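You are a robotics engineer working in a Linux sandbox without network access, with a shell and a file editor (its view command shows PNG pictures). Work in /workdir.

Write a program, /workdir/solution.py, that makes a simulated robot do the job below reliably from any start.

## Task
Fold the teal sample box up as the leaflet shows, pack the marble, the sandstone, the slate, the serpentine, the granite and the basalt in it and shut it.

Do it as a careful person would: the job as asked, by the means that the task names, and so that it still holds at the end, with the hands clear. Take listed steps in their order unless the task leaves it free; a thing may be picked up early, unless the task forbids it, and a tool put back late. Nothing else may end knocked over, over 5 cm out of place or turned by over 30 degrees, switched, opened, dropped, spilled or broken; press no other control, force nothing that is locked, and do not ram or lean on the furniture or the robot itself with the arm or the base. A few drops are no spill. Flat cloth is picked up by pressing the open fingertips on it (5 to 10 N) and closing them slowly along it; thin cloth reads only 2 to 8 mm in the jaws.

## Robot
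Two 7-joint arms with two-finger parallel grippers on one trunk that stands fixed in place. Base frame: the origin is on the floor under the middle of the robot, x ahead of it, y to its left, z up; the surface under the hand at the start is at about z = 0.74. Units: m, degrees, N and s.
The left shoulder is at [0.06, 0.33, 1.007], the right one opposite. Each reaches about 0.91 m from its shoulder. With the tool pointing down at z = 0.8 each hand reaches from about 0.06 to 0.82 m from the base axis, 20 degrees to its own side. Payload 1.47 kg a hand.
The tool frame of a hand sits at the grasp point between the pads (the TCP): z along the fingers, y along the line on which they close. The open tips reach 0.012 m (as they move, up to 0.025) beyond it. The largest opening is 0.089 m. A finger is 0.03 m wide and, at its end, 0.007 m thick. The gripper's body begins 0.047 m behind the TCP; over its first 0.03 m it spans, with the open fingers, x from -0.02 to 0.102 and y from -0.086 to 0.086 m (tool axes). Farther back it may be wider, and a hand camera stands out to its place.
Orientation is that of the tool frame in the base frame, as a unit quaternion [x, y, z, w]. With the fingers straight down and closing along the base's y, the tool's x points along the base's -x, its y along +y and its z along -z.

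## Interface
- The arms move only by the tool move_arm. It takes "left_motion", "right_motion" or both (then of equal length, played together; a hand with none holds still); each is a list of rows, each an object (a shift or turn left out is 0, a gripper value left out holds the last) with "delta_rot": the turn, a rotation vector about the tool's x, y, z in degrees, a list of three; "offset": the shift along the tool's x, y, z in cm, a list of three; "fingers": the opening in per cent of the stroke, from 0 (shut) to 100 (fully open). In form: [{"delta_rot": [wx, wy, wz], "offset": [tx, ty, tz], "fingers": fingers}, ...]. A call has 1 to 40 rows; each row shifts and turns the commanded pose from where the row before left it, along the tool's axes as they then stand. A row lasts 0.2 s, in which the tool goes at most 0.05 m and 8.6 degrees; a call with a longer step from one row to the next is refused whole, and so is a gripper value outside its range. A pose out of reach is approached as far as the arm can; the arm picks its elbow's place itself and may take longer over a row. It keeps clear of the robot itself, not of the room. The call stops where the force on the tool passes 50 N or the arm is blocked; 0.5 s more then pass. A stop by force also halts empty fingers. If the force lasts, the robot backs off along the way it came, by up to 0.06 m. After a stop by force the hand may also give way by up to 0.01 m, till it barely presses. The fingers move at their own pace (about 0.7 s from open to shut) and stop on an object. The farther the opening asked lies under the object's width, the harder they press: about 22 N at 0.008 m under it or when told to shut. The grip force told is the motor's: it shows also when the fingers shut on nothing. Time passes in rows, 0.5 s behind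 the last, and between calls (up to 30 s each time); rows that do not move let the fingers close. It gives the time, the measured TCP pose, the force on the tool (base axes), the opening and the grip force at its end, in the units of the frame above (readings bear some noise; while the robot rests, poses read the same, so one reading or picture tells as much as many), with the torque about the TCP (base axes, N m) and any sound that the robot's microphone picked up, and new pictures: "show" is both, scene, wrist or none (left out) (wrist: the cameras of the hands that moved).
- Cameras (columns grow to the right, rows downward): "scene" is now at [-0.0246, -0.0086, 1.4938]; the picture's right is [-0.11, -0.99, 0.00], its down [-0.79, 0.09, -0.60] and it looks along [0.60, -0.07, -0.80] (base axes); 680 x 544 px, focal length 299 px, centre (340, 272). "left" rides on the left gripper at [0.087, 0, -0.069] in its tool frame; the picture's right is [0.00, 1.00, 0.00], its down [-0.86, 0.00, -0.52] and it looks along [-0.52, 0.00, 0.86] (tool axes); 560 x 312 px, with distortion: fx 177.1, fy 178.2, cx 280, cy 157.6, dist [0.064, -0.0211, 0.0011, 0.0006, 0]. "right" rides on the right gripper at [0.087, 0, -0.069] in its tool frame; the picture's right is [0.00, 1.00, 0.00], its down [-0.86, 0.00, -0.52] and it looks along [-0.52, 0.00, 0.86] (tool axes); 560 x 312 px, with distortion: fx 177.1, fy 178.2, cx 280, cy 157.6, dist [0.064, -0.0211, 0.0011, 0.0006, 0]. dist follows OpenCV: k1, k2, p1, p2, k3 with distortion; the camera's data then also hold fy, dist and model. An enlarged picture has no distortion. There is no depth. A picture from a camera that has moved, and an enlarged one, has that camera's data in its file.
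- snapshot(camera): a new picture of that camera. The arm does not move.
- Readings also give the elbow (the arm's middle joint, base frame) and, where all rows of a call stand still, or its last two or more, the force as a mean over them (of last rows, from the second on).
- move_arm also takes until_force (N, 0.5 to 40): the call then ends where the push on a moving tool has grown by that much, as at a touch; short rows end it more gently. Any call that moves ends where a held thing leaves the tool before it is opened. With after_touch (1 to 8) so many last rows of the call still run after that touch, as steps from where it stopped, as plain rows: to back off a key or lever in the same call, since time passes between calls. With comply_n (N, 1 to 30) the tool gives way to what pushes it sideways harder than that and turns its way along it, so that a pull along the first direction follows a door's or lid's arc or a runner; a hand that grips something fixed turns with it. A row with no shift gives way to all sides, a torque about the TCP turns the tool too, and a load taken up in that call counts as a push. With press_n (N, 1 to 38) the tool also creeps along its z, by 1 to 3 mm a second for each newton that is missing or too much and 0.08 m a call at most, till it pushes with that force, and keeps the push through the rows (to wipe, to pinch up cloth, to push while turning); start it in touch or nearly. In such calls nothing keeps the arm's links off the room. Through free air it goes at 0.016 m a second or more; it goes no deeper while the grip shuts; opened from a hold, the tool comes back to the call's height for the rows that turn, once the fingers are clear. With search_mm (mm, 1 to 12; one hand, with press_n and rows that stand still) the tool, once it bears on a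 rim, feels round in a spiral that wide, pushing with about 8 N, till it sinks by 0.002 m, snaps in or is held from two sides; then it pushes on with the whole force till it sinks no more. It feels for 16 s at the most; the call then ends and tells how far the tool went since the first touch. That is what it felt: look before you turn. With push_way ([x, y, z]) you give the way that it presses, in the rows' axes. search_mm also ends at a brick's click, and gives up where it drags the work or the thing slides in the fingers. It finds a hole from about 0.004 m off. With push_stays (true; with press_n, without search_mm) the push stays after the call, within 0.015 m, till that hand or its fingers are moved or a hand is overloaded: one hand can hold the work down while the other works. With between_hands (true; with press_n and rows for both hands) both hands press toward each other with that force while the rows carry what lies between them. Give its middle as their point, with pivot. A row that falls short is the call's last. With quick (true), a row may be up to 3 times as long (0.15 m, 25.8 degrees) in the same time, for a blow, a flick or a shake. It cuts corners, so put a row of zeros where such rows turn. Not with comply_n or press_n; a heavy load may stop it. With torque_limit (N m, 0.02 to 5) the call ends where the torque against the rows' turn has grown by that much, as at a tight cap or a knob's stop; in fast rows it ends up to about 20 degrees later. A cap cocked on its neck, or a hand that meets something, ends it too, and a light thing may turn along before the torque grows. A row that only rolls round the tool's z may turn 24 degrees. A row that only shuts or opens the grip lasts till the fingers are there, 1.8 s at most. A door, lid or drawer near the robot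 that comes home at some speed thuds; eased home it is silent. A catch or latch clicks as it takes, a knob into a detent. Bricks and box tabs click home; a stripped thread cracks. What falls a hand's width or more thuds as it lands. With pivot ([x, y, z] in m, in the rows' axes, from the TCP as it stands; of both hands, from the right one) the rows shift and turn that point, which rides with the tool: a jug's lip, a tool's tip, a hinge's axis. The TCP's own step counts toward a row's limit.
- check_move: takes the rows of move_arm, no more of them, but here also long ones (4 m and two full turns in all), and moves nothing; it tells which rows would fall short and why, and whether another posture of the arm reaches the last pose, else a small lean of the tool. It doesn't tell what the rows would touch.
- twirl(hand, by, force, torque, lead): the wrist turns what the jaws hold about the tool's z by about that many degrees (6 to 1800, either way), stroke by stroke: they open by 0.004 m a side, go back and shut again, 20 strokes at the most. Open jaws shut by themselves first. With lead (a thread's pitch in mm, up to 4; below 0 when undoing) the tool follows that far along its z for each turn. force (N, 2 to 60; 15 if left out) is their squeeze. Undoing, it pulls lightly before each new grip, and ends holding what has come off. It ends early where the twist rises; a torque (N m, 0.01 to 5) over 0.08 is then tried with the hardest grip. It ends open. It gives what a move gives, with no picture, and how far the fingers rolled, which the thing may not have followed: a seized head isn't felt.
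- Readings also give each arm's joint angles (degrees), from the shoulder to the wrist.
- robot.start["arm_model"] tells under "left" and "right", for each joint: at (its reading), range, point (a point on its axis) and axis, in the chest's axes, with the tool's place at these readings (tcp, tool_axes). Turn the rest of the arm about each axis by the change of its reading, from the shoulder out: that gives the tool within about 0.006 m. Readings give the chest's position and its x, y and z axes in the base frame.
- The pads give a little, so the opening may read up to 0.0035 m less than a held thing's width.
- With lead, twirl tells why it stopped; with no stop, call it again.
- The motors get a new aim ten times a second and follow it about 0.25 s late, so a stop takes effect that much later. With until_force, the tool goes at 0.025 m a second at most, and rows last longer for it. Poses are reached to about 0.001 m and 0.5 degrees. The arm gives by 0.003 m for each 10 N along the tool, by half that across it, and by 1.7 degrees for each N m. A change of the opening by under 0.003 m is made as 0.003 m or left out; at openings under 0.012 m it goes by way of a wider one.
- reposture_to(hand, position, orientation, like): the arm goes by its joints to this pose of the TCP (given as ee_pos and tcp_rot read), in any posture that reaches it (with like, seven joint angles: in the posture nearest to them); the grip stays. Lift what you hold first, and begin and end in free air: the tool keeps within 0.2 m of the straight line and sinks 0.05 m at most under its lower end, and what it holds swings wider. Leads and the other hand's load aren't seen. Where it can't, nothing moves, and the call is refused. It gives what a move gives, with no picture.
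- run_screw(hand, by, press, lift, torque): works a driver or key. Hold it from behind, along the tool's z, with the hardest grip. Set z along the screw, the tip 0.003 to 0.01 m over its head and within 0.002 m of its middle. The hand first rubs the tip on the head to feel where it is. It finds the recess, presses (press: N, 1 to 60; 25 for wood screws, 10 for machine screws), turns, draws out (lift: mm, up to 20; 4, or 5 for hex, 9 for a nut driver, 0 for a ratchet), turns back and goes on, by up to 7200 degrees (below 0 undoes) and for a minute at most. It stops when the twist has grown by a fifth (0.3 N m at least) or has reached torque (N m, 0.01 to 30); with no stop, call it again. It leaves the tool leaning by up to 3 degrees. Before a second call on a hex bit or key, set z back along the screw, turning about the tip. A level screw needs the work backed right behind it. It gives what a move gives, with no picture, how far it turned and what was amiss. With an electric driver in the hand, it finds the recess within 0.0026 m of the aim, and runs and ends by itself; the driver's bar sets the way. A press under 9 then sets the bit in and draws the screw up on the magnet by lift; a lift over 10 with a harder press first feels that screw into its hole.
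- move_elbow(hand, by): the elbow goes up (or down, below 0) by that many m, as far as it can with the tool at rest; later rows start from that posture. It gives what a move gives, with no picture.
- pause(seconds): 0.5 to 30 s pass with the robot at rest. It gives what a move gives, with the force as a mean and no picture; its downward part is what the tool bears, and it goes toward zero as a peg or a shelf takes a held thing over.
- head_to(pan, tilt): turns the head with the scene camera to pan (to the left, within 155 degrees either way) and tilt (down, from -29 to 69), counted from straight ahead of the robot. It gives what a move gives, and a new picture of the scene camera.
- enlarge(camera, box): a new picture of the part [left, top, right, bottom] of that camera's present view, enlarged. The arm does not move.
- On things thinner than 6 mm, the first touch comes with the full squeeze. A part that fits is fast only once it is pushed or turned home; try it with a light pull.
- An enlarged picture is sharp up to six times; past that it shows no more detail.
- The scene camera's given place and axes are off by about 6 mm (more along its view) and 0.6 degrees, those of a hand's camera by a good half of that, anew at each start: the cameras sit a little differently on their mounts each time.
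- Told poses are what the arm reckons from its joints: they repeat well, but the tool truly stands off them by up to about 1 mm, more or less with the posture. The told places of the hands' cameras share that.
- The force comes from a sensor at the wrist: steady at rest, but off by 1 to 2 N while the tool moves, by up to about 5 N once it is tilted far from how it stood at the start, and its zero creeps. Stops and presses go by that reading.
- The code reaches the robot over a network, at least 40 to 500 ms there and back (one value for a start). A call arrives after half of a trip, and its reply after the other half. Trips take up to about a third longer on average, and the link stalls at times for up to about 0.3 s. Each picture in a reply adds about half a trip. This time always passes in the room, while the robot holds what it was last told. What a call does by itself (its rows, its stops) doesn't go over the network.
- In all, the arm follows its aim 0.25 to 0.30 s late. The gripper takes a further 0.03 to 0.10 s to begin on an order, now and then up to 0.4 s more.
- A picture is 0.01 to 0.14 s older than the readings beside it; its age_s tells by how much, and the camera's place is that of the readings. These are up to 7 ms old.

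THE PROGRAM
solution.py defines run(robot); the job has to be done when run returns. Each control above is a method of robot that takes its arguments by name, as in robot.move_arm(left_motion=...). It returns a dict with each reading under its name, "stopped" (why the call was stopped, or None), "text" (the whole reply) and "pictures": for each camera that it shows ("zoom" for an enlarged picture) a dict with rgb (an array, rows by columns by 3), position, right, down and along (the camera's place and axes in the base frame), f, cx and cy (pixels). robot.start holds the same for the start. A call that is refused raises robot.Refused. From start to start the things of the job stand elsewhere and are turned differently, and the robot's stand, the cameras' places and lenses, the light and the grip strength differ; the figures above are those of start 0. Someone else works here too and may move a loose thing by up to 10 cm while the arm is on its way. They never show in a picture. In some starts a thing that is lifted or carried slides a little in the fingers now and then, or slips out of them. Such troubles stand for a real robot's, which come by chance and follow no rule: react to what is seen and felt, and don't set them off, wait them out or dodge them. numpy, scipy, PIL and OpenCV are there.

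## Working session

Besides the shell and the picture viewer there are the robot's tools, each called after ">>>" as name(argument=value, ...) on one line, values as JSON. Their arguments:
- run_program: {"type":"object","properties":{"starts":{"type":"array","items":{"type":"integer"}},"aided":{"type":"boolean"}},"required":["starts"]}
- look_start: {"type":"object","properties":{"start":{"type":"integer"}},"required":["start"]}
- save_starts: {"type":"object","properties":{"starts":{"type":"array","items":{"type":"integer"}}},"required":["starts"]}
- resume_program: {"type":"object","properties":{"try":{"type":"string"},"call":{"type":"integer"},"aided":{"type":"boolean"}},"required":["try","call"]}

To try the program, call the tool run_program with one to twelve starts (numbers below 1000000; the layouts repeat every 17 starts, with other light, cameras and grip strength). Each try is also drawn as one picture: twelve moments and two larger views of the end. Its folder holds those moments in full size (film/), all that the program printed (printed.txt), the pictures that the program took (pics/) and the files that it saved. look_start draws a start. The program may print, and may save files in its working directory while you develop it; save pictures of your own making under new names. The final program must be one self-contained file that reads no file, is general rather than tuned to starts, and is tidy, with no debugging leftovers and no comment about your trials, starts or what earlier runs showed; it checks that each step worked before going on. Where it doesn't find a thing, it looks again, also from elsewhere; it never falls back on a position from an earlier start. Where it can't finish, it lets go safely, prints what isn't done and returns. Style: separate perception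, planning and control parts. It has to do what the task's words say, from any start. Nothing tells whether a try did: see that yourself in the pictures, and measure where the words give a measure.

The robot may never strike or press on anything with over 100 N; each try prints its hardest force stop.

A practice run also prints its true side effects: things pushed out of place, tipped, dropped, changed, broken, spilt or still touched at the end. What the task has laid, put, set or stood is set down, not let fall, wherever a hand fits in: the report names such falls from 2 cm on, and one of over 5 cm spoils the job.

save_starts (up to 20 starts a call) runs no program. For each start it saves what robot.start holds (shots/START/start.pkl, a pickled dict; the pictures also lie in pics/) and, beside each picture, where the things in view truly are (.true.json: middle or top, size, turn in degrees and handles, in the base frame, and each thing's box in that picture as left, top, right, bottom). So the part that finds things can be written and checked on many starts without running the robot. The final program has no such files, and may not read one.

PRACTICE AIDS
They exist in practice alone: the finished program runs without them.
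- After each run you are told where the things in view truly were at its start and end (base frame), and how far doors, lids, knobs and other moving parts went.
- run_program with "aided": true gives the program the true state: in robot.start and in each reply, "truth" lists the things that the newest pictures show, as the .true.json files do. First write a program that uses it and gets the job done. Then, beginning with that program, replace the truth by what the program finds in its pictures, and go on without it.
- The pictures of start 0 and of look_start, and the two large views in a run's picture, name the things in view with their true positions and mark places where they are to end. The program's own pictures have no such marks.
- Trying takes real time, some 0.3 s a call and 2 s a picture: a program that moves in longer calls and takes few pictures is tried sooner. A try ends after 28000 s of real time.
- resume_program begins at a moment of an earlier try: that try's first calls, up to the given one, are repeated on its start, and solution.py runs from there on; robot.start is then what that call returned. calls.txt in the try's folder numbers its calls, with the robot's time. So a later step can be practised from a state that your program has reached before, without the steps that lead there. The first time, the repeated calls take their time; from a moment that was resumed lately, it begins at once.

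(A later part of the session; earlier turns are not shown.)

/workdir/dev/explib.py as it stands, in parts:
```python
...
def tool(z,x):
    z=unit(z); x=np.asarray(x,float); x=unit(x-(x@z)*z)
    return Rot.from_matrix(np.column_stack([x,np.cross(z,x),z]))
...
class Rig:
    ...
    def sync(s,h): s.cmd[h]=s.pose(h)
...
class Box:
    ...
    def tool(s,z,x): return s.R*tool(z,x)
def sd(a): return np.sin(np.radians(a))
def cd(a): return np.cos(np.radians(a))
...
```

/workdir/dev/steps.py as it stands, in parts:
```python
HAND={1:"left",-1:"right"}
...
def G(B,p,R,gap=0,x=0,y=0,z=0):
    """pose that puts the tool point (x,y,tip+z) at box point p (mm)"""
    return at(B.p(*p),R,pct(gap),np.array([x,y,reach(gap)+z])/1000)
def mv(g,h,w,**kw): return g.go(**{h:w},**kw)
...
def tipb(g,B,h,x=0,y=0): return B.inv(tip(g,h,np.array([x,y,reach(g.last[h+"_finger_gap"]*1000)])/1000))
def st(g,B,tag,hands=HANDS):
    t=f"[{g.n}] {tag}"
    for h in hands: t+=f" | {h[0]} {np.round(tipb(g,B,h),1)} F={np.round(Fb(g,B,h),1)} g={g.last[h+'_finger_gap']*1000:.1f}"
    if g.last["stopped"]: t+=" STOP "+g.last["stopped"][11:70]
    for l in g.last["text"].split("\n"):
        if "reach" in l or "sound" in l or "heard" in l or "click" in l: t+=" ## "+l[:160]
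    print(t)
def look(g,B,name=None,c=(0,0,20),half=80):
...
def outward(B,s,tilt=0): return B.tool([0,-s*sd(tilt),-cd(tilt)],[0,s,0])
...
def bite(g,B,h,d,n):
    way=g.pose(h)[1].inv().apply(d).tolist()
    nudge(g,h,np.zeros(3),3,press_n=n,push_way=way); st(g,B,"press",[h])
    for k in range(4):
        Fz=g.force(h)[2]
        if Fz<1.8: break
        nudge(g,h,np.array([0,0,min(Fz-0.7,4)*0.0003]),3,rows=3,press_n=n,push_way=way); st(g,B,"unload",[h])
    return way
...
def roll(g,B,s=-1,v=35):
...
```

```bash
cd /workdir; cat dev/explib.py; cat dev/steps.py; cat dev/e9.py; cat dev/e10.py
```

```text
import numpy as np, pickle, cv2, time
from scipy.spatial.transform import Rotation as Rot
from PIL import Image
np.set_printoptions(precision=4,suppress=True,linewidth=200)
HANDS=("left","right")
def unit(v):
    v=np.asarray(v,float); return v/np.linalg.norm(v)
def tool(z,x):
    z=unit(z); x=np.asarray(x,float); x=unit(x-(x@z)*z)
    return Rot.from_matrix(np.column_stack([x,np.cross(z,x),z]))
def proj(P,X):
    d=np.asarray(X,float)-P["position"]
    x=d@P["right"]/(d@P["along"]); y=d@P["down"]/(d@P["along"])
    if "dist" in P:
        k1,k2,p1,p2,k3=P["dist"]; r2=x*x+y*y; g=1+k1*r2+k2*r2*r2+k3*r2**3
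        x,y=x*g+2*p1*x*y+p2*(r2+2*x*x), y*g+p1*(r2+2*y*y)+2*p2*x*y
    return np.stack([P["cx"]+P["f"]*x,P["cy"]+P.get("fy",P["f"])*y],-1)
class Bad(Exception): pass
class Rig:
    lenient=False; verbose=True; carry=False
    def __init__(s,robot):
        s.r=robot; s.last=robot.start; s.cmd={}; s.n=0
        for h in HANDS: s.sync(h)
        s.cam=robot.start.get("pictures",{}).get("scene")
    def pose(s,h): return np.array(s.last[h+"_ee_pos"]),Rot.from_quat(s.last[h+"_tcp_rot"])
    def sync(s,h): s.cmd[h]=s.pose(h)
    def force(s,h): return np.array(s.last[h+"_contact_force"])
    def go(s,left=None,right=None,step=0.045,ang=8,log=None,**kw):
        """each: list of (p,R,fingers or None); lists of equal length"""
        plan={h:w for h,w in (("left",left),("right",right)) if w is not None}
        owner=[]; rows={h:[] for h in plan}; cur={h:s.cmd[h] for h in plan}
        for k in range(max(len(w) for w in plan.values())):
            n=1; tg={}
            for h,w in plan.items():
                p,R,f=w[min(k,len(w)-1)]
                p=cur[h][0] if p is None else np.asarray(p,float); R=cur[h][1] if R is None else R
                tg[h]=(p,R,f)
                n=max(n,int(np.ceil(max(np.linalg.norm(p-cur[h][0])/step,np.degrees((cur[h][1].inv()*R).magnitude())/ang)-1e-6)))
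            owner+=[k]*n
            for h,(p,R,f) in tg.items():
                p0,Rc=cur[h]; rv=(Rc.inv()*R).as_rotvec()/n
                for i in range(n):
                    row={"offset":(Rc.inv().apply((p-p0)/n)*100).tolist(),"delta_rot":np.degrees(rv).tolist()}
                    if f is not None: row["fingers"]=float(f)
                    rows[h].append(row); Rc=Rc*Rot.from_rotvec(rv)
                cur[h]=(p,R)
        N=len(next(iter(rows.values())))
        for i in range(0,N,40):
            s.last=s.r.move_arm(**{h+"_motion":rows[h][i:i+40] for h in rows},**kw); s.n+=1
            if s.last["stopped"]: break
        if s.last["stopped"] and "held thing left" in s.last["stopped"] and not s.carry:
            import re
            m=re.search(r"row (\d+)",s.last["stopped"]); k=owner[min(N-1,i+int(m.group(1))-1)] if m else owner[-1]
            print("   (left the tool)",k)
            for h in plan: s.sync(h)
            return s.go(**{h:w[min(k,len(w)-1):] for h,w in plan.items()},step=step,ang=ang,log=log,**kw)
        if (s.last["stopped"] and "as was asked" not in s.last["stopped"]) or "out of reach" in s.last["text"]:
            print(f"!! [{s.n}]",s.last["stopped"],[l for l in s.last["text"].split("\n") if "out of reach" in l])
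            if not s.lenient: raise Bad()
        if s.last["stopped"]:
            for h in plan: s.sync(h)
        else: s.cmd.update(cur)
        if log is not None: s.log(log,plan)
        return s.last
    def log(s,tag,hands=HANDS):
        t=f"[{s.n}] {tag} t={s.last['t']}"
        for h in hands:
            p,R=s.pose(h)
            t+=f" | {h[0]} err={np.round((p-s.cmd[h][0])*1000,1)} a={np.degrees((R.inv()*s.cmd[h][1]).magnitude()):.1f} F={s.force(h)} gap={s.last[h+'_finger_gap']}"
        if s.last["stopped"]: t+=" STOP "+str(s.last["stopped"])[:150]
        for k in s.last:
            if "sound" in k or "heard" in k: t+=f" {k}={s.last[k]}"
        print(t)
    def head(s,pan,tilt):
        s.last=s.r.head_to(pan=pan,tilt=tilt); s.cam=s.last["pictures"]["scene"]; s.n+=1
    def zoom(s,X,half,name=None):
        if s.cam is None: s.cam=s.r.snapshot(camera="scene")["pictures"]["scene"]; s.n+=1
        u,v=proj(s.cam,X)
        r=s.r.enlarge(camera="scene",box=[int(u-half),int(v-half*.8),int(u+half),int(v+half*.8)]); s.n+=1
        if name: Image.fromarray(r["pictures"]["zoom"]["rgb"]).save(name+".png")
        return r
def things(r):
    t=r.get("truth",[])
    if isinstance(t,dict): t=t.get("things",t)
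    return {x["name"]:x for x in t}
def angles(r):
    T=things(r); o=[]
    for k,x in T.items():
        if "now" in x: o.append(f"{k.replace('teal sample box ','')}={x['now']}")
    b=T.get("teal sample box")
    if b: o.append(f"box={b['centre']} {b['yaw']} tilt {b['tilt']}")
    return "; ".join(o)
class Box:
    def __init__(s,c,yaw,z=0.74):
        s.o=np.array([c[0],c[1],z]); s.R=Rot.from_euler("z",yaw,degrees=True)
    def p(s,u,v,w): return s.o+s.R.apply(np.array([u,v,w])/1000)
    def d(s,u,v,w): return s.R.apply([u,v,w])
    def inv(s,p): return s.R.inv().apply(p-s.o)*1000
    def tool(s,z,x): return s.R*tool(z,x)
def sd(a): return np.sin(np.radians(a))
def cd(a): return np.cos(np.radians(a))
TIP=0.0245
def at(p,R,f=None,off=(0,0,TIP)): return (p-R.apply(off),R,f)
def tip(g,h,off=(0,0,TIP)):
    p,R=g.pose(h); return p+R.apply(off)
def rep(g,h,p,R,seed=None,tries=30):
    K=g.K[h]; best=None; rng=np.random.default_rng(0); nat=NAT[h] if seed is None else np.radians(seed)
    for t in range(tries):
        q,ok=K.ik(p,R,nat+rng.normal(0,0.6 if t else 0,7),pull=nat)
        if ok and (best is None or np.abs(q-nat).sum()<np.abs(best-nat).sum()): best=q
    g.last=g.r.reposture_to(hand=h,position=list(map(float,p)),orientation=R.as_quat().tolist(),like=np.degrees(best).tolist()); g.cmd[h]=(np.array(p),R); g.n+=1
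    print(f"[{g.n}] rep",h,np.round(np.degrees(best)),g.last[h+"_joint angles"])
def setup(robot):
    g=Rig(robot); g.K={h:Kin(START0,h) for h in HANDS}; return g
def show(g,B,tag,hands=HANDS,off=(0,0,TIP)):
    t=f"[{g.n}] {tag}"
    for h in hands:
        t+=f" | {h[0]} {np.round(B.inv(tip(g,h,off)),1)} F={np.round(B.R.inv().apply(g.force(h)),1)}"
    if g.last["stopped"]: t+=" STOP "+g.last["stopped"][:60]
    for l in g.last["text"].split("\n"):
        if "reach" in l or "sound" in l or "heard" in l or "click" in l: t+=" ## "+l[:160]
    print(t)
def hold(g,h,n,way=None,rows=8):
    kw={} if way is None else {"push_way":g.cmd[h][1].inv().apply(way).tolist()}
    g.last=g.r.move_arm(**{h+"_motion":[{}]*rows},press_n=n,push_stays=True,**kw); g.n+=1; g.sync(h)

def run(robot):
    g=setup(robot)
    try: main(g)
    except Bad:
        p=(g.pose("left")[0]+g.pose("right")[0])/2; print(angles(g.zoom(p,90,"bad")))
HAND={1:"left",-1:"right"}
def reach(gap): return -29.3+np.sqrt(3025-(gap/2-9)**2)
def pct(gap): return float(np.clip(gap/88.8*100,0,100))
def G(B,p,R,gap=0,x=0,y=0,z=0):
    """pose that puts the tool point (x,y,tip+z) at box point p (mm)"""
    return at(B.p(*p),R,pct(gap),np.array([x,y,reach(gap)+z])/1000)
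def mv(g,h,w,**kw): return g.go(**{h:w},**kw)
def Fb(g,B,h): return B.R.inv().apply(g.force(h))
def tipb(g,B,h,x=0,y=0): return B.inv(tip(g,h,np.array([x,y,reach(g.last[h+"_finger_gap"]*1000)])/1000))
def st(g,B,tag,hands=HANDS):
    t=f"[{g.n}] {tag}"
    for h in hands: t+=f" | {h[0]} {np.round(tipb(g,B,h),1)} F={np.round(Fb(g,B,h),1)} g={g.last[h+'_finger_gap']*1000:.1f}"
    if g.last["stopped"]: t+=" STOP "+g.last["stopped"][11:70]
    for l in g.last["text"].split("\n"):
        if "reach" in l or "sound" in l or "heard" in l or "click" in l: t+=" ## "+l[:160]
    print(t)
def look(g,B,name=None,c=(0,0,20),half=80):
    r=g.zoom(B.p(*c),half,name); T=things(r)
    if g.verbose: print("   T:",angles(r).replace("right ","R").replace("left ","L").replace("front ","f").replace("back ","b").replace("; "," "))
    b=T.get("teal sample box")
    if b:
        B.o[:2]=b["centre"][:2]
        yaw=B.R.as_euler("xyz",degrees=True)[2]
        B.R=Rot.from_euler("z",np.clip(yaw,b["yaw"]+89.5,b["yaw"]+90.5),degrees=True)
    return T
def outward(B,s,tilt=0): return B.tool([0,-s*sd(tilt),-cd(tilt)],[0,s,0])
def nudge(g,h,d,n,rows=5,**kw):
    R=g.pose(h)[1]; o=(R.inv().apply(d)*100/rows).tolist()
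    g.last=g.r.move_arm(**{h+"_motion":[{"offset":o}]*rows+[{}]*n},**kw); g.n+=1; g.sync(h)
def hold_at(g,B,s,u,v,n=22,R=None):
    h=HAND[s]; R=outward(B,s,12) if R is None else R
    mv(g,h,[G(B,(u,v,80),R),G(B,(u,v,20),R),G(B,(u,v,9),R)])
    hold(g,h,n,[0,0,-1],rows=8); st(g,B,"hold",[h])
    F=g.force(h)*[1,1,0]
    nudge(g,h,F*0.0005,2,press_n=n,push_stays=True,push_way=R.inv().apply([0,0,-1]).tolist()); st(g,B,"relief",[h])
def bite(g,B,h,d,n):
    way=g.pose(h)[1].inv().apply(d).tolist()
    nudge(g,h,np.zeros(3),3,press_n=n,push_way=way); st(g,B,"press",[h])
    for k in range(4):
        Fz=g.force(h)[2]
        if Fz<1.8: break
        nudge(g,h,np.array([0,0,min(Fz-0.7,4)*0.0003]),3,rows=3,press_n=n,push_way=way); st(g,B,"unload",[h])
    return way
def lift(g,B,h,w=90):
    t=tipb(g,B,h); p,R=g.pose(h); g.sync(h); mv(g,h,[(p+[0,0,(w-t[2])/1000],R,None)]); g.sync(h)
def side(g,B,s,u=0,top=140):
    h=HAND[s]; R=outward(B,s)
    def P(v,w): return G(B,(u,s*v,w),R,x=-15.5)
    def A(th,r): return P(111.5+r*cd(th),1.5+r*sd(th))
    mv(g,h,[P(167,80),P(167,4)])
    mv(g,h,[P(167,-4)],until_force=3,step=0.002); w0=tipb(g,B,h)[2]; st(g,B,"table",[h])
    mv(g,h,[P(165,w0-0.3)],step=0.002)
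    way=bite(g,B,h,B.d(0,-s,0),11); v0=s*tipb(g,B,h,-15.5)[1]
    g.cmd[h]=P(v0,w0)[:2]
    mv(g,h,[P(v0-50*(1-cd(th)),w0+50*sd(th)) for th in [1,2,4]+list(range(6,37,3))],press_n=11,push_way=way); st(g,B,"arc",[h])
    g.sync(h); g.cmd[h]=(g.cmd[h][0]+B.d(0,-s*0.004,0),g.cmd[h][1])
    t=tipb(g,B,h)
    mv(g,h,[P(v0+7,t[2])],step=0.005); g.sync(h)
    d=v0-162.5
    path=[P(v0+4,w0+1.5)]+[P(111.5+d+51*cd(th)+1.5*sd(th),w0+1.5+(50*sd(th)-50*sd(14))*0.96) for th in range(14,91,4)]
    mv(g,h,path,step=0.006); st(g,B,"90",[h])
    mv(g,h,[P(111.5+d+40*cd(th)+1.5*sd(th),w0+1.5+40*sd(th)-1.5*cd(th)) for th in range(100,top+1,5)],step=0.004); st(g,B,"over",[h])
    mv(g,h,[A(th,41) for th in range(top-10,89,-10)]+[P(140,42),P(140,80)],step=0.008)
def ear(g,B,s,e,gap_end=14,w=8):
    """e=-1 front, +1 back"""
    h=HAND[s]; R=B.tool([0,0,-1],[1,0,0]); uh=-64 if e<0 else 63
    def P(a,b,gap,w=w): return G(B,(uh-e*b,s*(111.5-(a-gap/2)),w),R,gap)
    mv(g,h,[P(-42,-45,0,80),P(-42,-45,0,24)]); mv(g,h,[P(-32,-45,0,22),P(-28,-45,0)],step=0.005)
    path=[]
    for psi in range(0,91,10):
        ca,cb=45*sd(psi)-1.5*cd(psi),-45*cd(psi)-1.5*sd(psi)
        k=np.clip((psi-20)/40,0,1)
        a=ca-(13.5*(1-k)+7*k); b=cb-(8*(1-k)+15.5*k)
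        path.append(P(a,b,max(0,a+16)))
    mv(g,h,path,step=0.005); st(g,B,"ear90",[h])
    mv(g,h,[P(42,-6,56),P(39,5,52),P(35,14,42),P(28,21,32)],step=0.004); st(g,B,"ear135",[h])
    mv(g,h,[P(21,26,22.5),P(gap_end-1.5,30,gap_end),P(gap_end-1.5,30,gap_end)],step=0.003); st(g,B,"pinch",[h])
    mv(g,h,[P(28,21,36),P(39,5,54),P(42,-15,56),P(42,-25,56),P(42,-25,56,85)],step=0.01)

def front(g,B,s=-1,v=35):
    h=HAND[s]; R=outward(B,s)
    def P(a,w,gap=0): return G(B,(a-gap/2,s*v,w),R,gap)     # a: pad face of the inner finger
    mv(g,h,[P(-187,80),P(-187,12)]); mv(g,h,[P(-187,4)],step=0.004)
    mv(g,h,[P(-187,-4)],until_force=3,step=0.002); w0=tipb(g,B,h)[2]; st(g,B,"table",[h])
    mv(g,h,[P(-183,w0-0.3)],step=0.002)
    way=bite(g,B,h,B.d(1,0,0),9); a0=tipb(g,B,h)[0]
    g.cmd[h]=P(a0,w0)[:2]
    mv(g,h,[P(a0+107*(1-cd(th)),w0+105*sd(th)) for th in [0.4,0.8,1.3,2,3,4.5]+list(range(6,39,2))],press_n=9,push_way=way); st(g,B,"arc",[h])
    look(g,B,"f40",c=(-80,0,40))
    g.sync(h); g.cmd[h]=(g.cmd[h][0]+B.d(0.003,0,0),g.cmd[h][1])
    t=tipb(g,B,h)
    mv(g,h,[P(-195,t[2])],step=0.005); g.sync(h)
    look(g,B,"f41",c=(-80,0,40))
    path=[P(-192,6)]+[P(-66.5-13.5-107*cd(th)-1.5*sd(th),6+(107*sd(th)-107*sd(14))) for th in range(14,91,4)]
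    mv(g,h,path[:11],step=0.008); st(g,B,"50",[h])
    mv(g,h,path[11:],step=0.008); st(g,B,"up",[h])
    look(g,B,"f90",c=(-80,0,40))
def roll(g,B,s=-1,v=35):
    h=HAND[s]; R=outward(B,s)
    def P(a,w,gap=0): return G(B,(a-gap/2,s*v,w),R,gap)
    def A(phi,r=37):
        k=np.clip((phi-75)/30,0,1)
        a=-62.5+r*sd(phi)-1.5*cd(phi)-7*(1-k)
        return P(a,53+r*cd(phi)+1.5*sd(phi),max(a+71,10))
    for p0,p1 in ((0,30),(30,60),(60,90),(90,120),(120,140)):
        mv(g,h,[A(phi) for phi in range(p0+5,p1+1,5)],step=0.004); st(g,B,f"roll{p1}")
        look(g,B,f"r{p1}",c=(-40,0,40))
    for gap in (24,16,12,8):
        mv(g,h,[P(-68+gap,20,gap)]*2,step=0.003); st(g,B,f"pinch{gap}")
    look(g,B,"rp",c=(-40,0,40))
    mv(g,h,[P(-50,20,26)]*2); mv(g,h,[P(-50,90,26)]); st(g,B,"out")
    look(g,B,"rq",c=(-40,0,40))
def main(g):
    B=Box([0.529,-0.088],6.4)
    g.go(left=[(None,None,0)],right=[(None,None,0)])
    rep(g,"right",*G(B,(0,-175,150),outward(B,-1))[:2])
    rep(g,"left",*G(B,(0,60,150),outward(B,1,12))[:2])
    hold_at(g,B,1,0,45); side(g,B,-1,top=150); look(g,B,"s1")
    lift(g,B,"left"); mv(g,"left",[G(B,(0,180,90),outward(B,1))])
    hold_at(g,B,-1,0,-45); side(g,B,1,top=150); look(g,B,"s2")
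    ear(g,B,1,-1,gap_end=12); look(g,B,"e1")
    lift(g,B,"right"); mv(g,"right",[G(B,(-60,-170,90),outward(B,-1))])
    hold_at(g,B,1,25,55,25,B.tool([0,-sd(8),-cd(8)],[1,0,0])); ear(g,B,-1,-1,gap_end=12); look(g,B,"e2")
    front(g,B); roll(g,B)
def main(g):
    B=Box([0.546,-0.093],6.8)
    front(g,B,v=42)
    if things(g.last).get("x") is None and g.force("right")[0]>-1: return
    roll(g,B,v=42)
```

```bash
cd /workdir; cat dev/kin.py | cut -c1-220; cat shots/0/pics/000_scene.true.json | head -c 5000
```

```text
class Kin:
    def __init__(s,start,h,model=None):
        m=(model or start["arm_model"])[h]
        C=np.array(start["chest axes"]).T; c=np.array(start["chest position"])
        s.q0=np.radians(m["at"]); s.lim=np.radians(m["range"])
        s.pt=np.array(m["point"])@C.T+c; s.ax=np.array(m["axis"])@C.T; s.ax/=np.linalg.norm(s.ax,axis=1)[:,None]
        s.tcp=C@np.array(m["tcp"])+c; s.R0=Rot.from_matrix(C@np.array(m["tool_axes"]).T).as_matrix()
        s.K=np.array([[[0,-a[2],a[1]],[a[2],0,-a[0]],[-a[1],a[0],0]] for a in s.ax]); s.K2=s.K@s.K
    def fk(s,q):
        R=np.eye(3); t=np.zeros(3); P=np.zeros((7,3)); A=np.zeros((7,3)); d=q-s.q0
        Rs=np.eye(3)+np.sin(d)[:,None,None]*s.K+(1-np.cos(d))[:,None,None]*s.K2
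        for i in range(7):
            P[i]=R@s.pt[i]+t; A[i]=R@s.ax[i]
            R=R@Rs[i]; t=P[i]-R@s.pt[i]
        return R@s.tcp+t,R@s.R0,P,A
    def ik(s,p,R,q,it=60,margin=0.05,pull=None):
        R=R.as_matrix() if hasattr(R,"as_matrix") else R
        q=np.array(q,float); lo=s.lim[:,0]+margin; hi=s.lim[:,1]-margin
        for k in range(it):
            x,M,P,A=s.fk(q)
            e=np.r_[p-x,0.3*cv2.Rodrigues(R@M.T)[0].ravel()]
            if np.linalg.norm(e)<2e-4 and (pull is None or k>12): return q,True
            J=np.vstack([np.cross(A,x-P).T,0.3*A.T])
            Ji=J.T@np.linalg.inv(J@J.T+1e-4*np.eye(6))
            dq=Ji@e
            if pull is not None and k<=12: dq+=(np.eye(7)-Ji@J)@(0.3*(pull-q))
            q=np.clip(q+dq*min(1,0.4/(np.abs(dq).max()+1e-9)),lo,hi)
        return q,False
NAT={"left":np.radians([25,0,0,100,0,70,0]),"right":np.radians([25,0,0,100,0,70,0])}

START0={'arm_model': {'left': {'at': [26.43, -5.35, 2.2, 121.85, 0.17, 63.58, -151.4], 'range': [[-175.0, 175.0], [-116.0, 118.0], [-175.0, 175.0], [-3.0, 181.0], [-175.0, 175.0], [-95.0, 178.0], [-175.0, 175.0]], 'point
{"time_s": 0.0, "things": [{"name": "teal sample box", "centre": [0.529, -0.088, 0.741], "size": [0.223, 0.133, 0.003], "yaw": -84.0, "tilt": 0, "foot_top_z": [0.74, 0.743], "box": [308, 252, 389, 299]}, {"name": "marble", "centre": [0.521, 0.16, 0.75], "size": [0.055, 0.04, 0.02], "yaw": -40.0, "tilt": 0, "foot_top_z": [0.74, 0.76], "box": [255, 272, 278, 294]}, {"name": "teal sample box inside", "top": [0.531, -0.088, 0.743], "size": [0.196, 0.096], "yaw": -84.0}, {"name": "sandstone", "centre": [0.584, -0.371, 0.75], "size": [0.055, 0.04, 0.02], "yaw": -15.0, "tilt": 0, "foot_top_z": [0.74, 0.76], "box": [425, 243, 439, 260]}, {"name": "slate", "centre": [0.697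, -0.277, 0.75], "size": [0.055, 0.04, 0.02], "yaw": 101.0, "tilt": 0, "foot_top_z": [0.74, 0.76], "box": [386, 222, 406, 237]}, {"name": "serpentine", "centre": [0.545, 0.295, 0.75], "size": [0.055, 0.04, 0.02], "yaw": 49.0, "tilt": 0, "foot_top_z": [0.74, 0.76], "box": [210, 270, 233, 291]}, {"name": "granite", "centre": [0.441, 0.14, 0.75], "size": [0.055, 0.04, 0.02], "yaw": 69.0, "tilt": 0, "foot_top_z": [0.74, 0.76], "box": [260, 296, 284, 314]}, {"name": "basalt", "centre": [0.435, -0.288, 0.75], "size": [0.055, 0.04, 0.02], "yaw": -105.0, "tilt": 0, "foot_top_z": [0.74, 0.76], "box": [409, 284, 430, 300]}, {"name": "teal sample box left front ear", "centre": [0.422, 0.038, 0.741], "handles": [[0.401, 0.025, 0.741]], "moves": "turns", "axis": [-0.11, 0.99, 0.0], "pivot": [0.451, 0.042, 0.741], "now": -0.0, "shut_open": [90.0, 0.0], "box": [299, 298, 318, 319]}, {"name": "teal sample box left side", "centre": [0.514, 0.048, 0.741], "moves": "turns", "axis": [0.99, 0.11, 0.0], "pivot": [0.517, 0.023, 0.741], "now": 0.0, "shut_open": [90.0, 0.0], "box": [293, 265, 315, 302]}, {"name": "teal sample box right side", "centre": [0.545, -0.224, 0.741], "moves": "turns", "axis": [-0.99, -0.11, 0.0], "pivot": [0.542, -0.199, 0.741], "now": 0.0, "shut_open": [90.0, 0.0], "box": [376, 250, 404, 284]}, {"name": "teal sample box right back ear", "centre": [0.636, -0.214, 0.741], "handles": [[0.657, -0.207, 0.741]], "moves": "turns", "axis": [0.11, -0.99, 0.0], "pivot": [0.608, -0.218, 0.741], "now": 0.0, "shut_open": [90.0, 0.0], "box": [372, 238, 390, 253]}, {"name": "teal sample box right front ear", "centre": [0.453, -0.234, 0.741], "handles": [[0.43, -0.233, 0.741]], "moves": "turns", "axis": [-0.11, 0.99, 0.0], "pivot": [0.482, -0.232, 0.741], "now": -0.0, "shut_open": [90.0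, 0.0], "box": [389, 281, 408, 301]}, {"name": "teal sample box left back ear", "centre": [0.605, 0.059, 0.741], "handles": [[0.628, 0.051, 0.741]], "moves": "turns", "axis": [0.11, -0.99, 0.0], "pivot": [0.577, 0.056, 0.741], "now": 0.0, "shut_open": [90.0, 0.0], "box": [292, 252, 308, 268]}, {"name": "teal sample box front wall", "centre": [0.438, -0.098, 0.741], "moves": "turns", "axis": [-0.11, 0.99, 0.0], "pivot": [0.463, -0.095, 0.741], "now": -0.0, "shut_open": [90.0, 0.0], "box": [316, 285, 395, 315]}, {"name": "teal sample box wall top", "centre": [0.409, -0.102, 0.741], "moves": "turns", "axis": [-0.11, 0.99, 0.0], "pivot": [0.413, -0.101, 0.741], "now": -0.0, "shut_open": [90.0, 0.0], "box": [320, 299, 394, 316]}]}
```

```bash
cd /workdir; ls start0/pics v runs/015_start0 runs/015_start0/film; python3 - <<'E'
import json
d=json.load(open('shots/0/pics/000_scene.true.json'))
for t in d['things']: print(t)
E
```

```text
runs/015_start0:
calls.txt
f40.png
f41.png
f90.png
film
film.png
pics
printed.txt
solution.py

runs/015_start0/film:
00_78s.png
01_85s.png
02_92s.png
03_101s.png
04_107s.png
05_113s.png
06_129s.png
07_136s.png
08_144s.png
09_152s.png
10_162s.png
11_166s.png

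start0/pics:
000_left.json
000_left.png
000_right.json
000_right.png
000_scene.json
000_scene.png

v:
grip.png
leaf.png
m.png
m0.png
m1.png
rect.png
{'name': 'teal sample box', 'centre': [0.529, -0.088, 0.741], 'size': [0.223, 0.133, 0.003], 'yaw': -84.0, 'tilt': 0, 'foot_top_z': [0.74, 0.743], 'box': [308, 252, 389, 299]}
{'name': 'marble', 'centre': [0.521, 0.16, 0.75], 'size': [0.055, 0.04, 0.02], 'yaw': -40.0, 'tilt': 0, 'foot_top_z': [0.74, 0.76], 'box': [255, 272, 278, 294]}
{'name': 'teal sample box inside', 'top': [0.531, -0.088, 0.743], 'size': [0.196, 0.096], 'yaw': -84.0}
{'name': 'sandstone', 'centre': [0.584, -0.371, 0.75], 'size': [0.055, 0.04, 0.02], 'yaw': -15.0, 'tilt': 0, 'foot_top_z': [0.74, 0.76], 'box': [425, 243, 439, 260]}
{'name': 'slate', 'centre': [0.697, -0.277, 0.75], 'size': [0.055, 0.04, 0.02], 'yaw': 101.0, 'tilt': 0, 'foot_top_z': [0.74, 0.76], 'box': [386, 222, 406, 237]}
{'name': 'serpentine', 'centre': [0.545, 0.295, 0.75], 'size': [0.055, 0.04, 0.02], 'yaw': 49.0, 'tilt': 0, 'foot_top_z': [0.74, 0.76], 'box': [210, 270, 233, 291]}
{'name': 'granite', 'centre': [0.441, 0.14, 0.75], 'size': [0.055, 0.04, 0.02], 'yaw': 69.0, 'tilt': 0, 'foot_top_z': [0.74, 0.76], 'box': [260, 296, 284, 314]}
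{'name': 'basalt', 'centre': [0.435, -0.288, 0.75], 'size': [0.055, 0.04, 0.02], 'yaw': -105.0, 'tilt': 0, 'foot_top_z': [0.74, 0.76], 'box': [409, 284, 430, 300]}
{'name': 'teal sample box left front ear', 'centre': [0.422, 0.038, 0.741], 'handles': [[0.401, 0.025, 0.741]], 'moves': 'turns', 'axis': [-0.11, 0.99, 0.0], 'pivot': [0.451, 0.042, 0.741], 'now': -0.0, 'shut_open': [90.0, 0.0], 'box': [299, 298, 318, 319]}
{'name': 'teal sample box left side', 'centre': [0.514, 0.048, 0.741], 'moves': 'turns', 'axis': [0.99, 0.11, 0.0], 'pivot': [0.517, 0.023, 0.741], 'now': 0.0, 'shut_open': [90.0, 0.0], 'box': [293, 265, 315, 302]}
{'name': 'teal sample box right side', 'centre': [0.545, -0.224, 0.741], 'moves': 'turns', 'axis': [-0.99, -0.11, 0.0], 'pivot': [0.542, -0.199, 0.741], 'now': 0.0, 'shut_open': [90.0, 0.0], 'box': [376, 250, 404, 284]}
{'name': 'teal sample box right back ear', 'centre': [0.636, -0.214, 0.741], 'handles': [[0.657, -0.207, 0.741]], 'moves': 'turns', 'axis': [0.11, -0.99, 0.0], 'pivot': [0.608, -0.218, 0.741], 'now': 0.0, 'shut_open': [90.0, 0.0], 'box': [372, 238, 390, 253]}
{'name': 'teal sample box right front ear', 'centre': [0.453, -0.234, 0.741], 'handles': [[0.43, -0.233, 0.741]], 'moves': 'turns', 'axis': [-0.11, 0.99, 0.0], 'pivot': [0.482, -0.232, 0.741], 'now': -0.0, 'shut_open': [90.0, 0.0], 'box': [389, 281, 408, 301]}
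{'name': 'teal sample box left back ear', 'centre': [0.605, 0.059, 0.741], 'handles': [[0.628, 0.051, 0.741]], 'moves': 'turns', 'axis': [0.11, -0.99, 0.0], 'pivot': [0.577, 0.056, 0.741], 'now': 0.0, 'shut_open': [90.0, 0.0], 'box': [292, 252, 308, 268]}
{'name': 'teal sample box front wall', 'centre': [0.438, -0.098, 0.741], 'moves': 'turns', 'axis': [-0.11, 0.99, 0.0], 'pivot': [0.463, -0.095, 0.741], 'now': -0.0, 'shut_open': [90.0, 0.0], 'box': [316, 285, 395, 315]}
{'name': 'teal sample box wall top', 'centre': [0.409, -0.102, 0.741], 'moves': 'turns', 'axis': [-0.11, 0.99, 0.0], 'pivot': [0.413, -0.101, 0.741], 'now': -0.0, 'shut_open': [90.0, 0.0], 'box': [320, 299, 394, 316]}
```

View /workdir/start0/pics/000_scene.png

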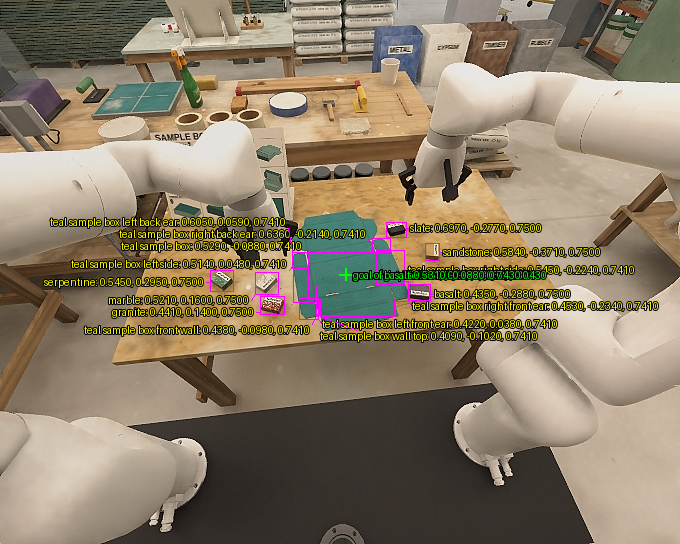

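View /workdir/v/leaf.png

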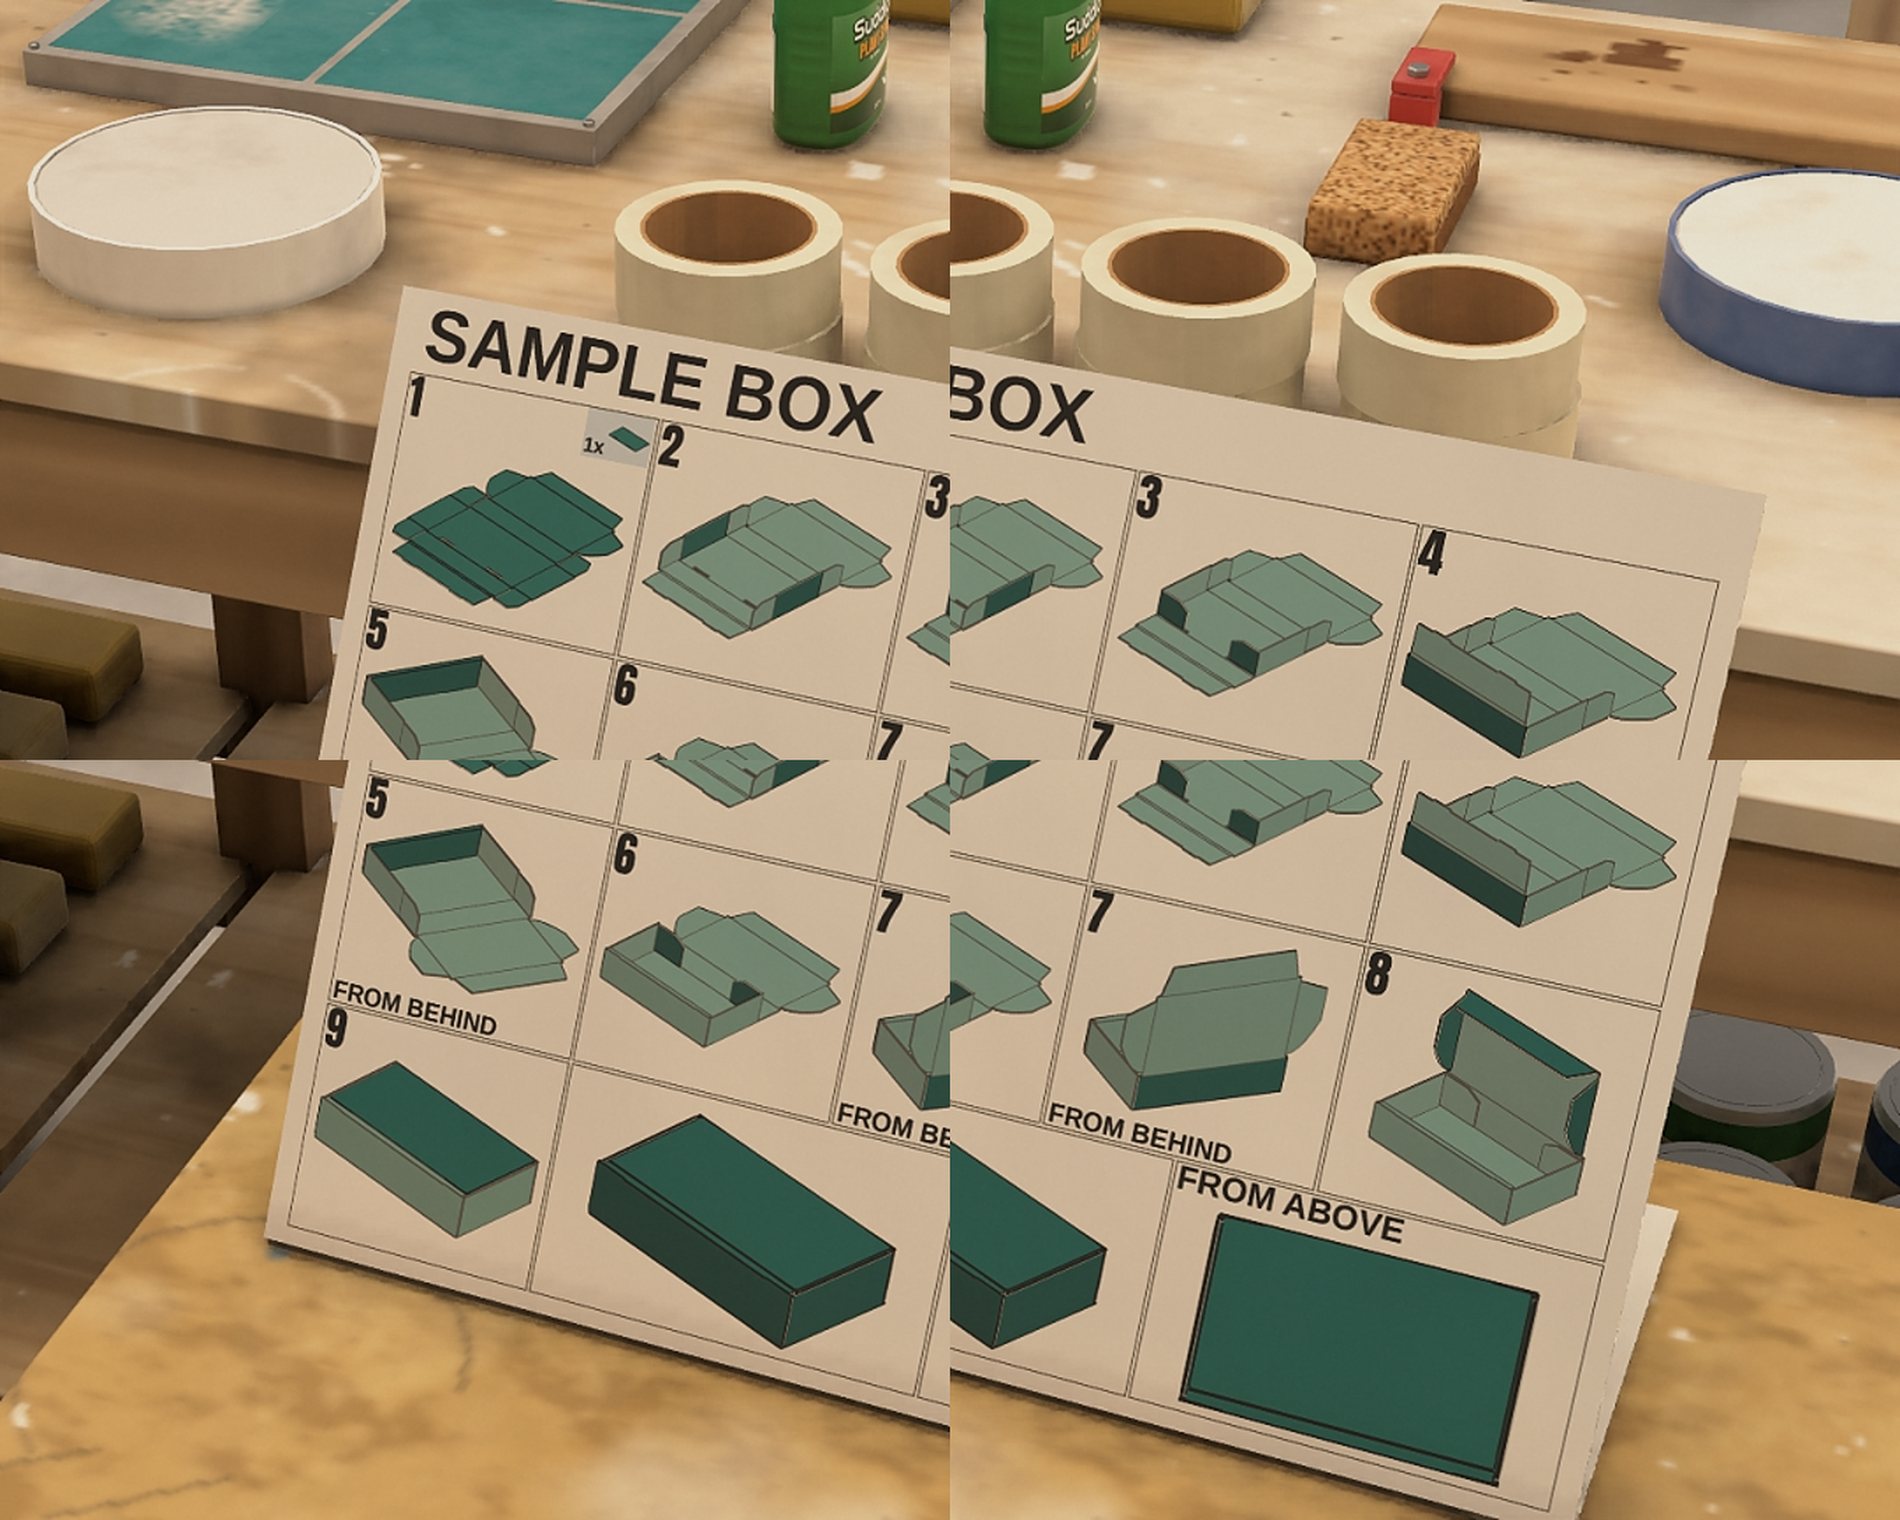

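View /workdir/runs/015_start0/f40.png

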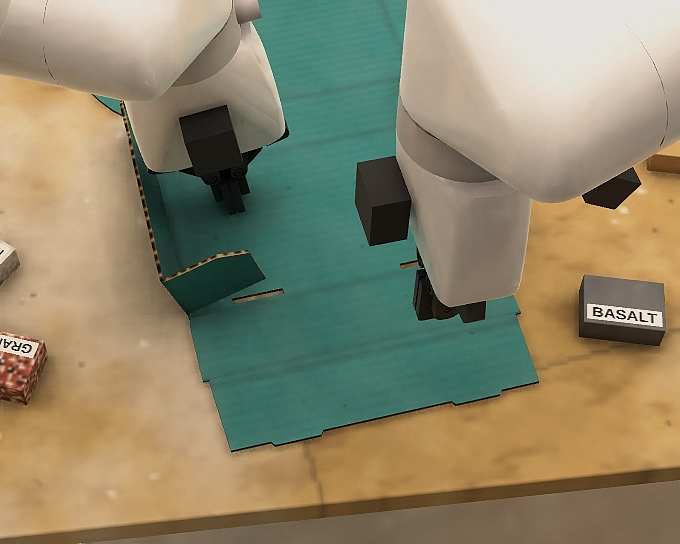

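```bash
cd /workdir; cat runs/015_start0/printed.txt | cut -c1-420; tail -25 runs/015_start0/calls.txt | cut -c1-150
```

```text
[3] table | r [-187.1  -41.4   -0.1] F=[-0.3 -0.2 -0.2] g=0.0 STOP row 4 (right hand): the force on the tool changed by as muc
[5] press | r [-181.2  -42.3    0. ] F=[-9.5  0.4  6.9] g=0.0
[6] unload | r [-180.6  -43.2   -0.2] F=[-8.2 -0.8  2.3] g=0.0
[7] unload | r [-179.9  -43.5   -0.4] F=[-8.3 -1.1  2.6] g=0.0
[8] unload | r [-179.   -44.3   -0.1] F=[-7.7 -1.3  0.6] g=0.0
[9] arc | r [-136.8  -42.3   65.5] F=[-0.4 -0.1 -0.3] g=0.0
   T: Lside=72.4 Lbear=-1.0 bwall=0.1 Lfear=93.8 inner wall=-0.3 wall top=-0.5 Rfear=87.5 fwall=0.6 lid=-0.1 box=[0.548, -0.093, 0.741] -82.0 tilt 0
   T: Lside=72.4 Lbear=-1.0 bwall=0.1 Lfear=93.8 inner wall=-0.3 wall top=-0.5 fwall=0.6 Rfear=87.5 lid=-0.1 box=[0.548, -0.093, 0.741] -82.0 tilt 0
[14] 50 | r [-150.6  -41.7   62. ] F=[-0.5 -0.2 -0.2] g=0.0
[15] up | r [-81.5 -41.4  86.9] F=[-0.6 -0.3 -0.1] g=0.0
   T: Lside=72.4 Lbear=-1.0 bwall=0.1 Rfear=87.5 Lfear=93.8 fwall=0.6 wall top=-0.5 inner wall=-0.3 Rside=73.2 box=[0.548, -0.093, 0.741] -82.0 tilt 0
41 106.7 s move_arm
42 109.6 s move_arm
43 113.3 s move_arm
44 115.3 s move_arm
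45 119.6 s move_arm
46 122.8 s move_arm
47 124.9 s move_arm
48 128.9 s move_arm
49 129.3 s enlarge
50 133.1 s move_arm
51 134.4 s move_arm
52 135.9 s move_arm
53 137.4 s move_arm
54 139.9 s move_arm
55 142.0 s move_arm
56 144.1 s move_arm
57 146.2 s move_arm
58 151.7 s move_arm
59 152.0 s snapshot
60 152.5 s enlarge
61 156.2 s move_arm
62 156.5 s enlarge
63 162.2 s move_arm
64 165.8 s move_arm
65 166.2 s enlarge
```

View /workdir/v/rect.png

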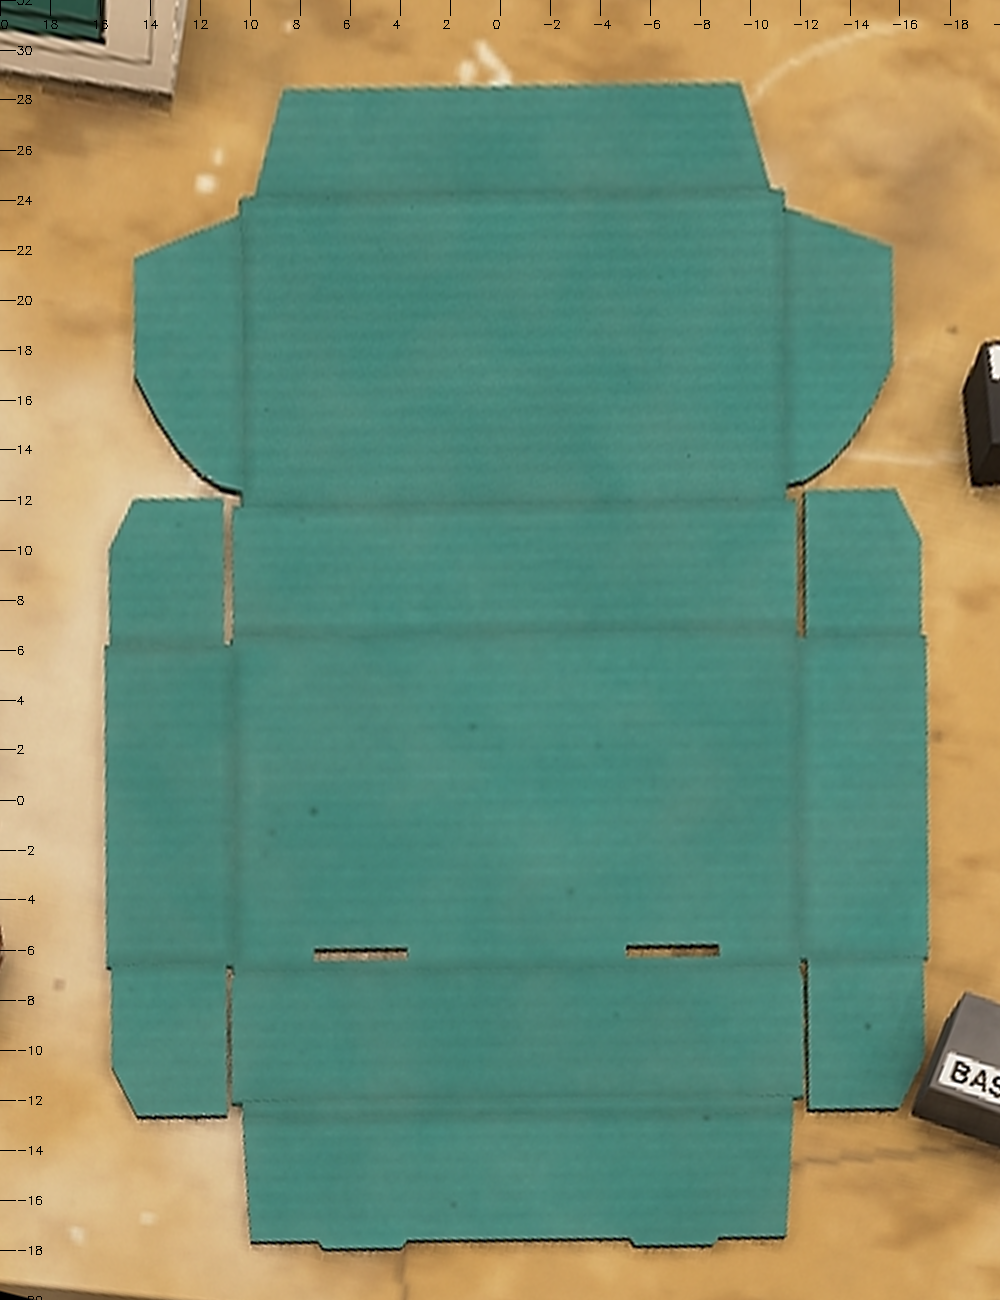

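```bash
cd /workdir; python3 - <<'E'
s=open('dev/steps.py').read()
i=s.index("def front(g,B"); j=s.index("def roll(")
new='''def edge_lift(g,B,h,R,edge,out,radius,top,n=11):
    edge=np.array(edge,float); out=np.array(out,float); xs=-15.5*np.sign(R.apply([1,0,0])@B.d(*out,0))
    def P(a,w): return G(B,(*(edge+a*out),w),R,x=xs)
    mv(g,h,[P(6,80),P(6,12)]); mv(g,h,[P(6,4)],step=0.004)
    mv(g,h,[P(6,-4)],until_force=3,step=0.002); w0=tipb(g,B,h)[2]; st(g,B,"table",[h])
    mv(g,h,[P(3,w0-0.3)],step=0.002)
    way=bite(g,B,h,-B.d(*out,0),n); a0=(tipb(g,B,h,xs)[:2]-edge)@out
    g.cmd[h]=P(a0,w0)[:2]
    hs=[0.8,1.7,3.5]+list(np.arange(5.5,radius*sd(top),2.6))
    mv(g,h,[P(a0-radius+np.sqrt(radius**2-z*z),w0+z) for z in hs],press_n=n,push_way=way); st(g,B,"arc",[h])
    g.sync(h); g.cmd[h]=(g.cmd[h][0]-B.d(*out,0)*0.004,g.cmd[h][1])
    if g.verbose: look(g,B,"arc",c=(*edge*0.6,30))
    mv(g,h,[P(a0+8,tipb(g,B,h)[2])],step=0.005); g.sync(h)
    return a0,w0
def front(g,B,s=-1,v=35):
    h=HAND[s]; R=B.tool([0,0,-1],[1,0,0])
    mv(g,h,[G(B,(-195,s*40,90),R)])
    a0,w0=edge_lift(g,B,h,R,(-173.5,s*15),(-1,0),106,36); print(a0,w0)
    R=outward(B,s)
    def P(a,w,gap=0): return G(B,(a-gap/2,s*v,w),R,gap)     # a: pad face of the inner finger
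    mv(g,h,[P(-200,70)])
    look(g,B,"f41",c=(-80,0,40))
    path=[P(-196,6)]+[P(-66.5-13.5-107*cd(th)-1.5*sd(th),6+(107*sd(th)-107*sd(14))) for th in range(14,91,4)]
    mv(g,h,path[:11],step=0.008); st(g,B,"50",[h])
    look(g,B,"f50",c=(-80,0,40))
    mv(g,h,path[11:],step=0.008); st(g,B,"up",[h])
    look(g,B,"f90",c=(-80,0,40))
'''
open('dev/steps.py','w').write(s[:i]+new+s[j:])
E
cat dev/explib.py dev/kin.py dev/steps.py dev/e10.py > solution.py
```

```text
(no output)
```

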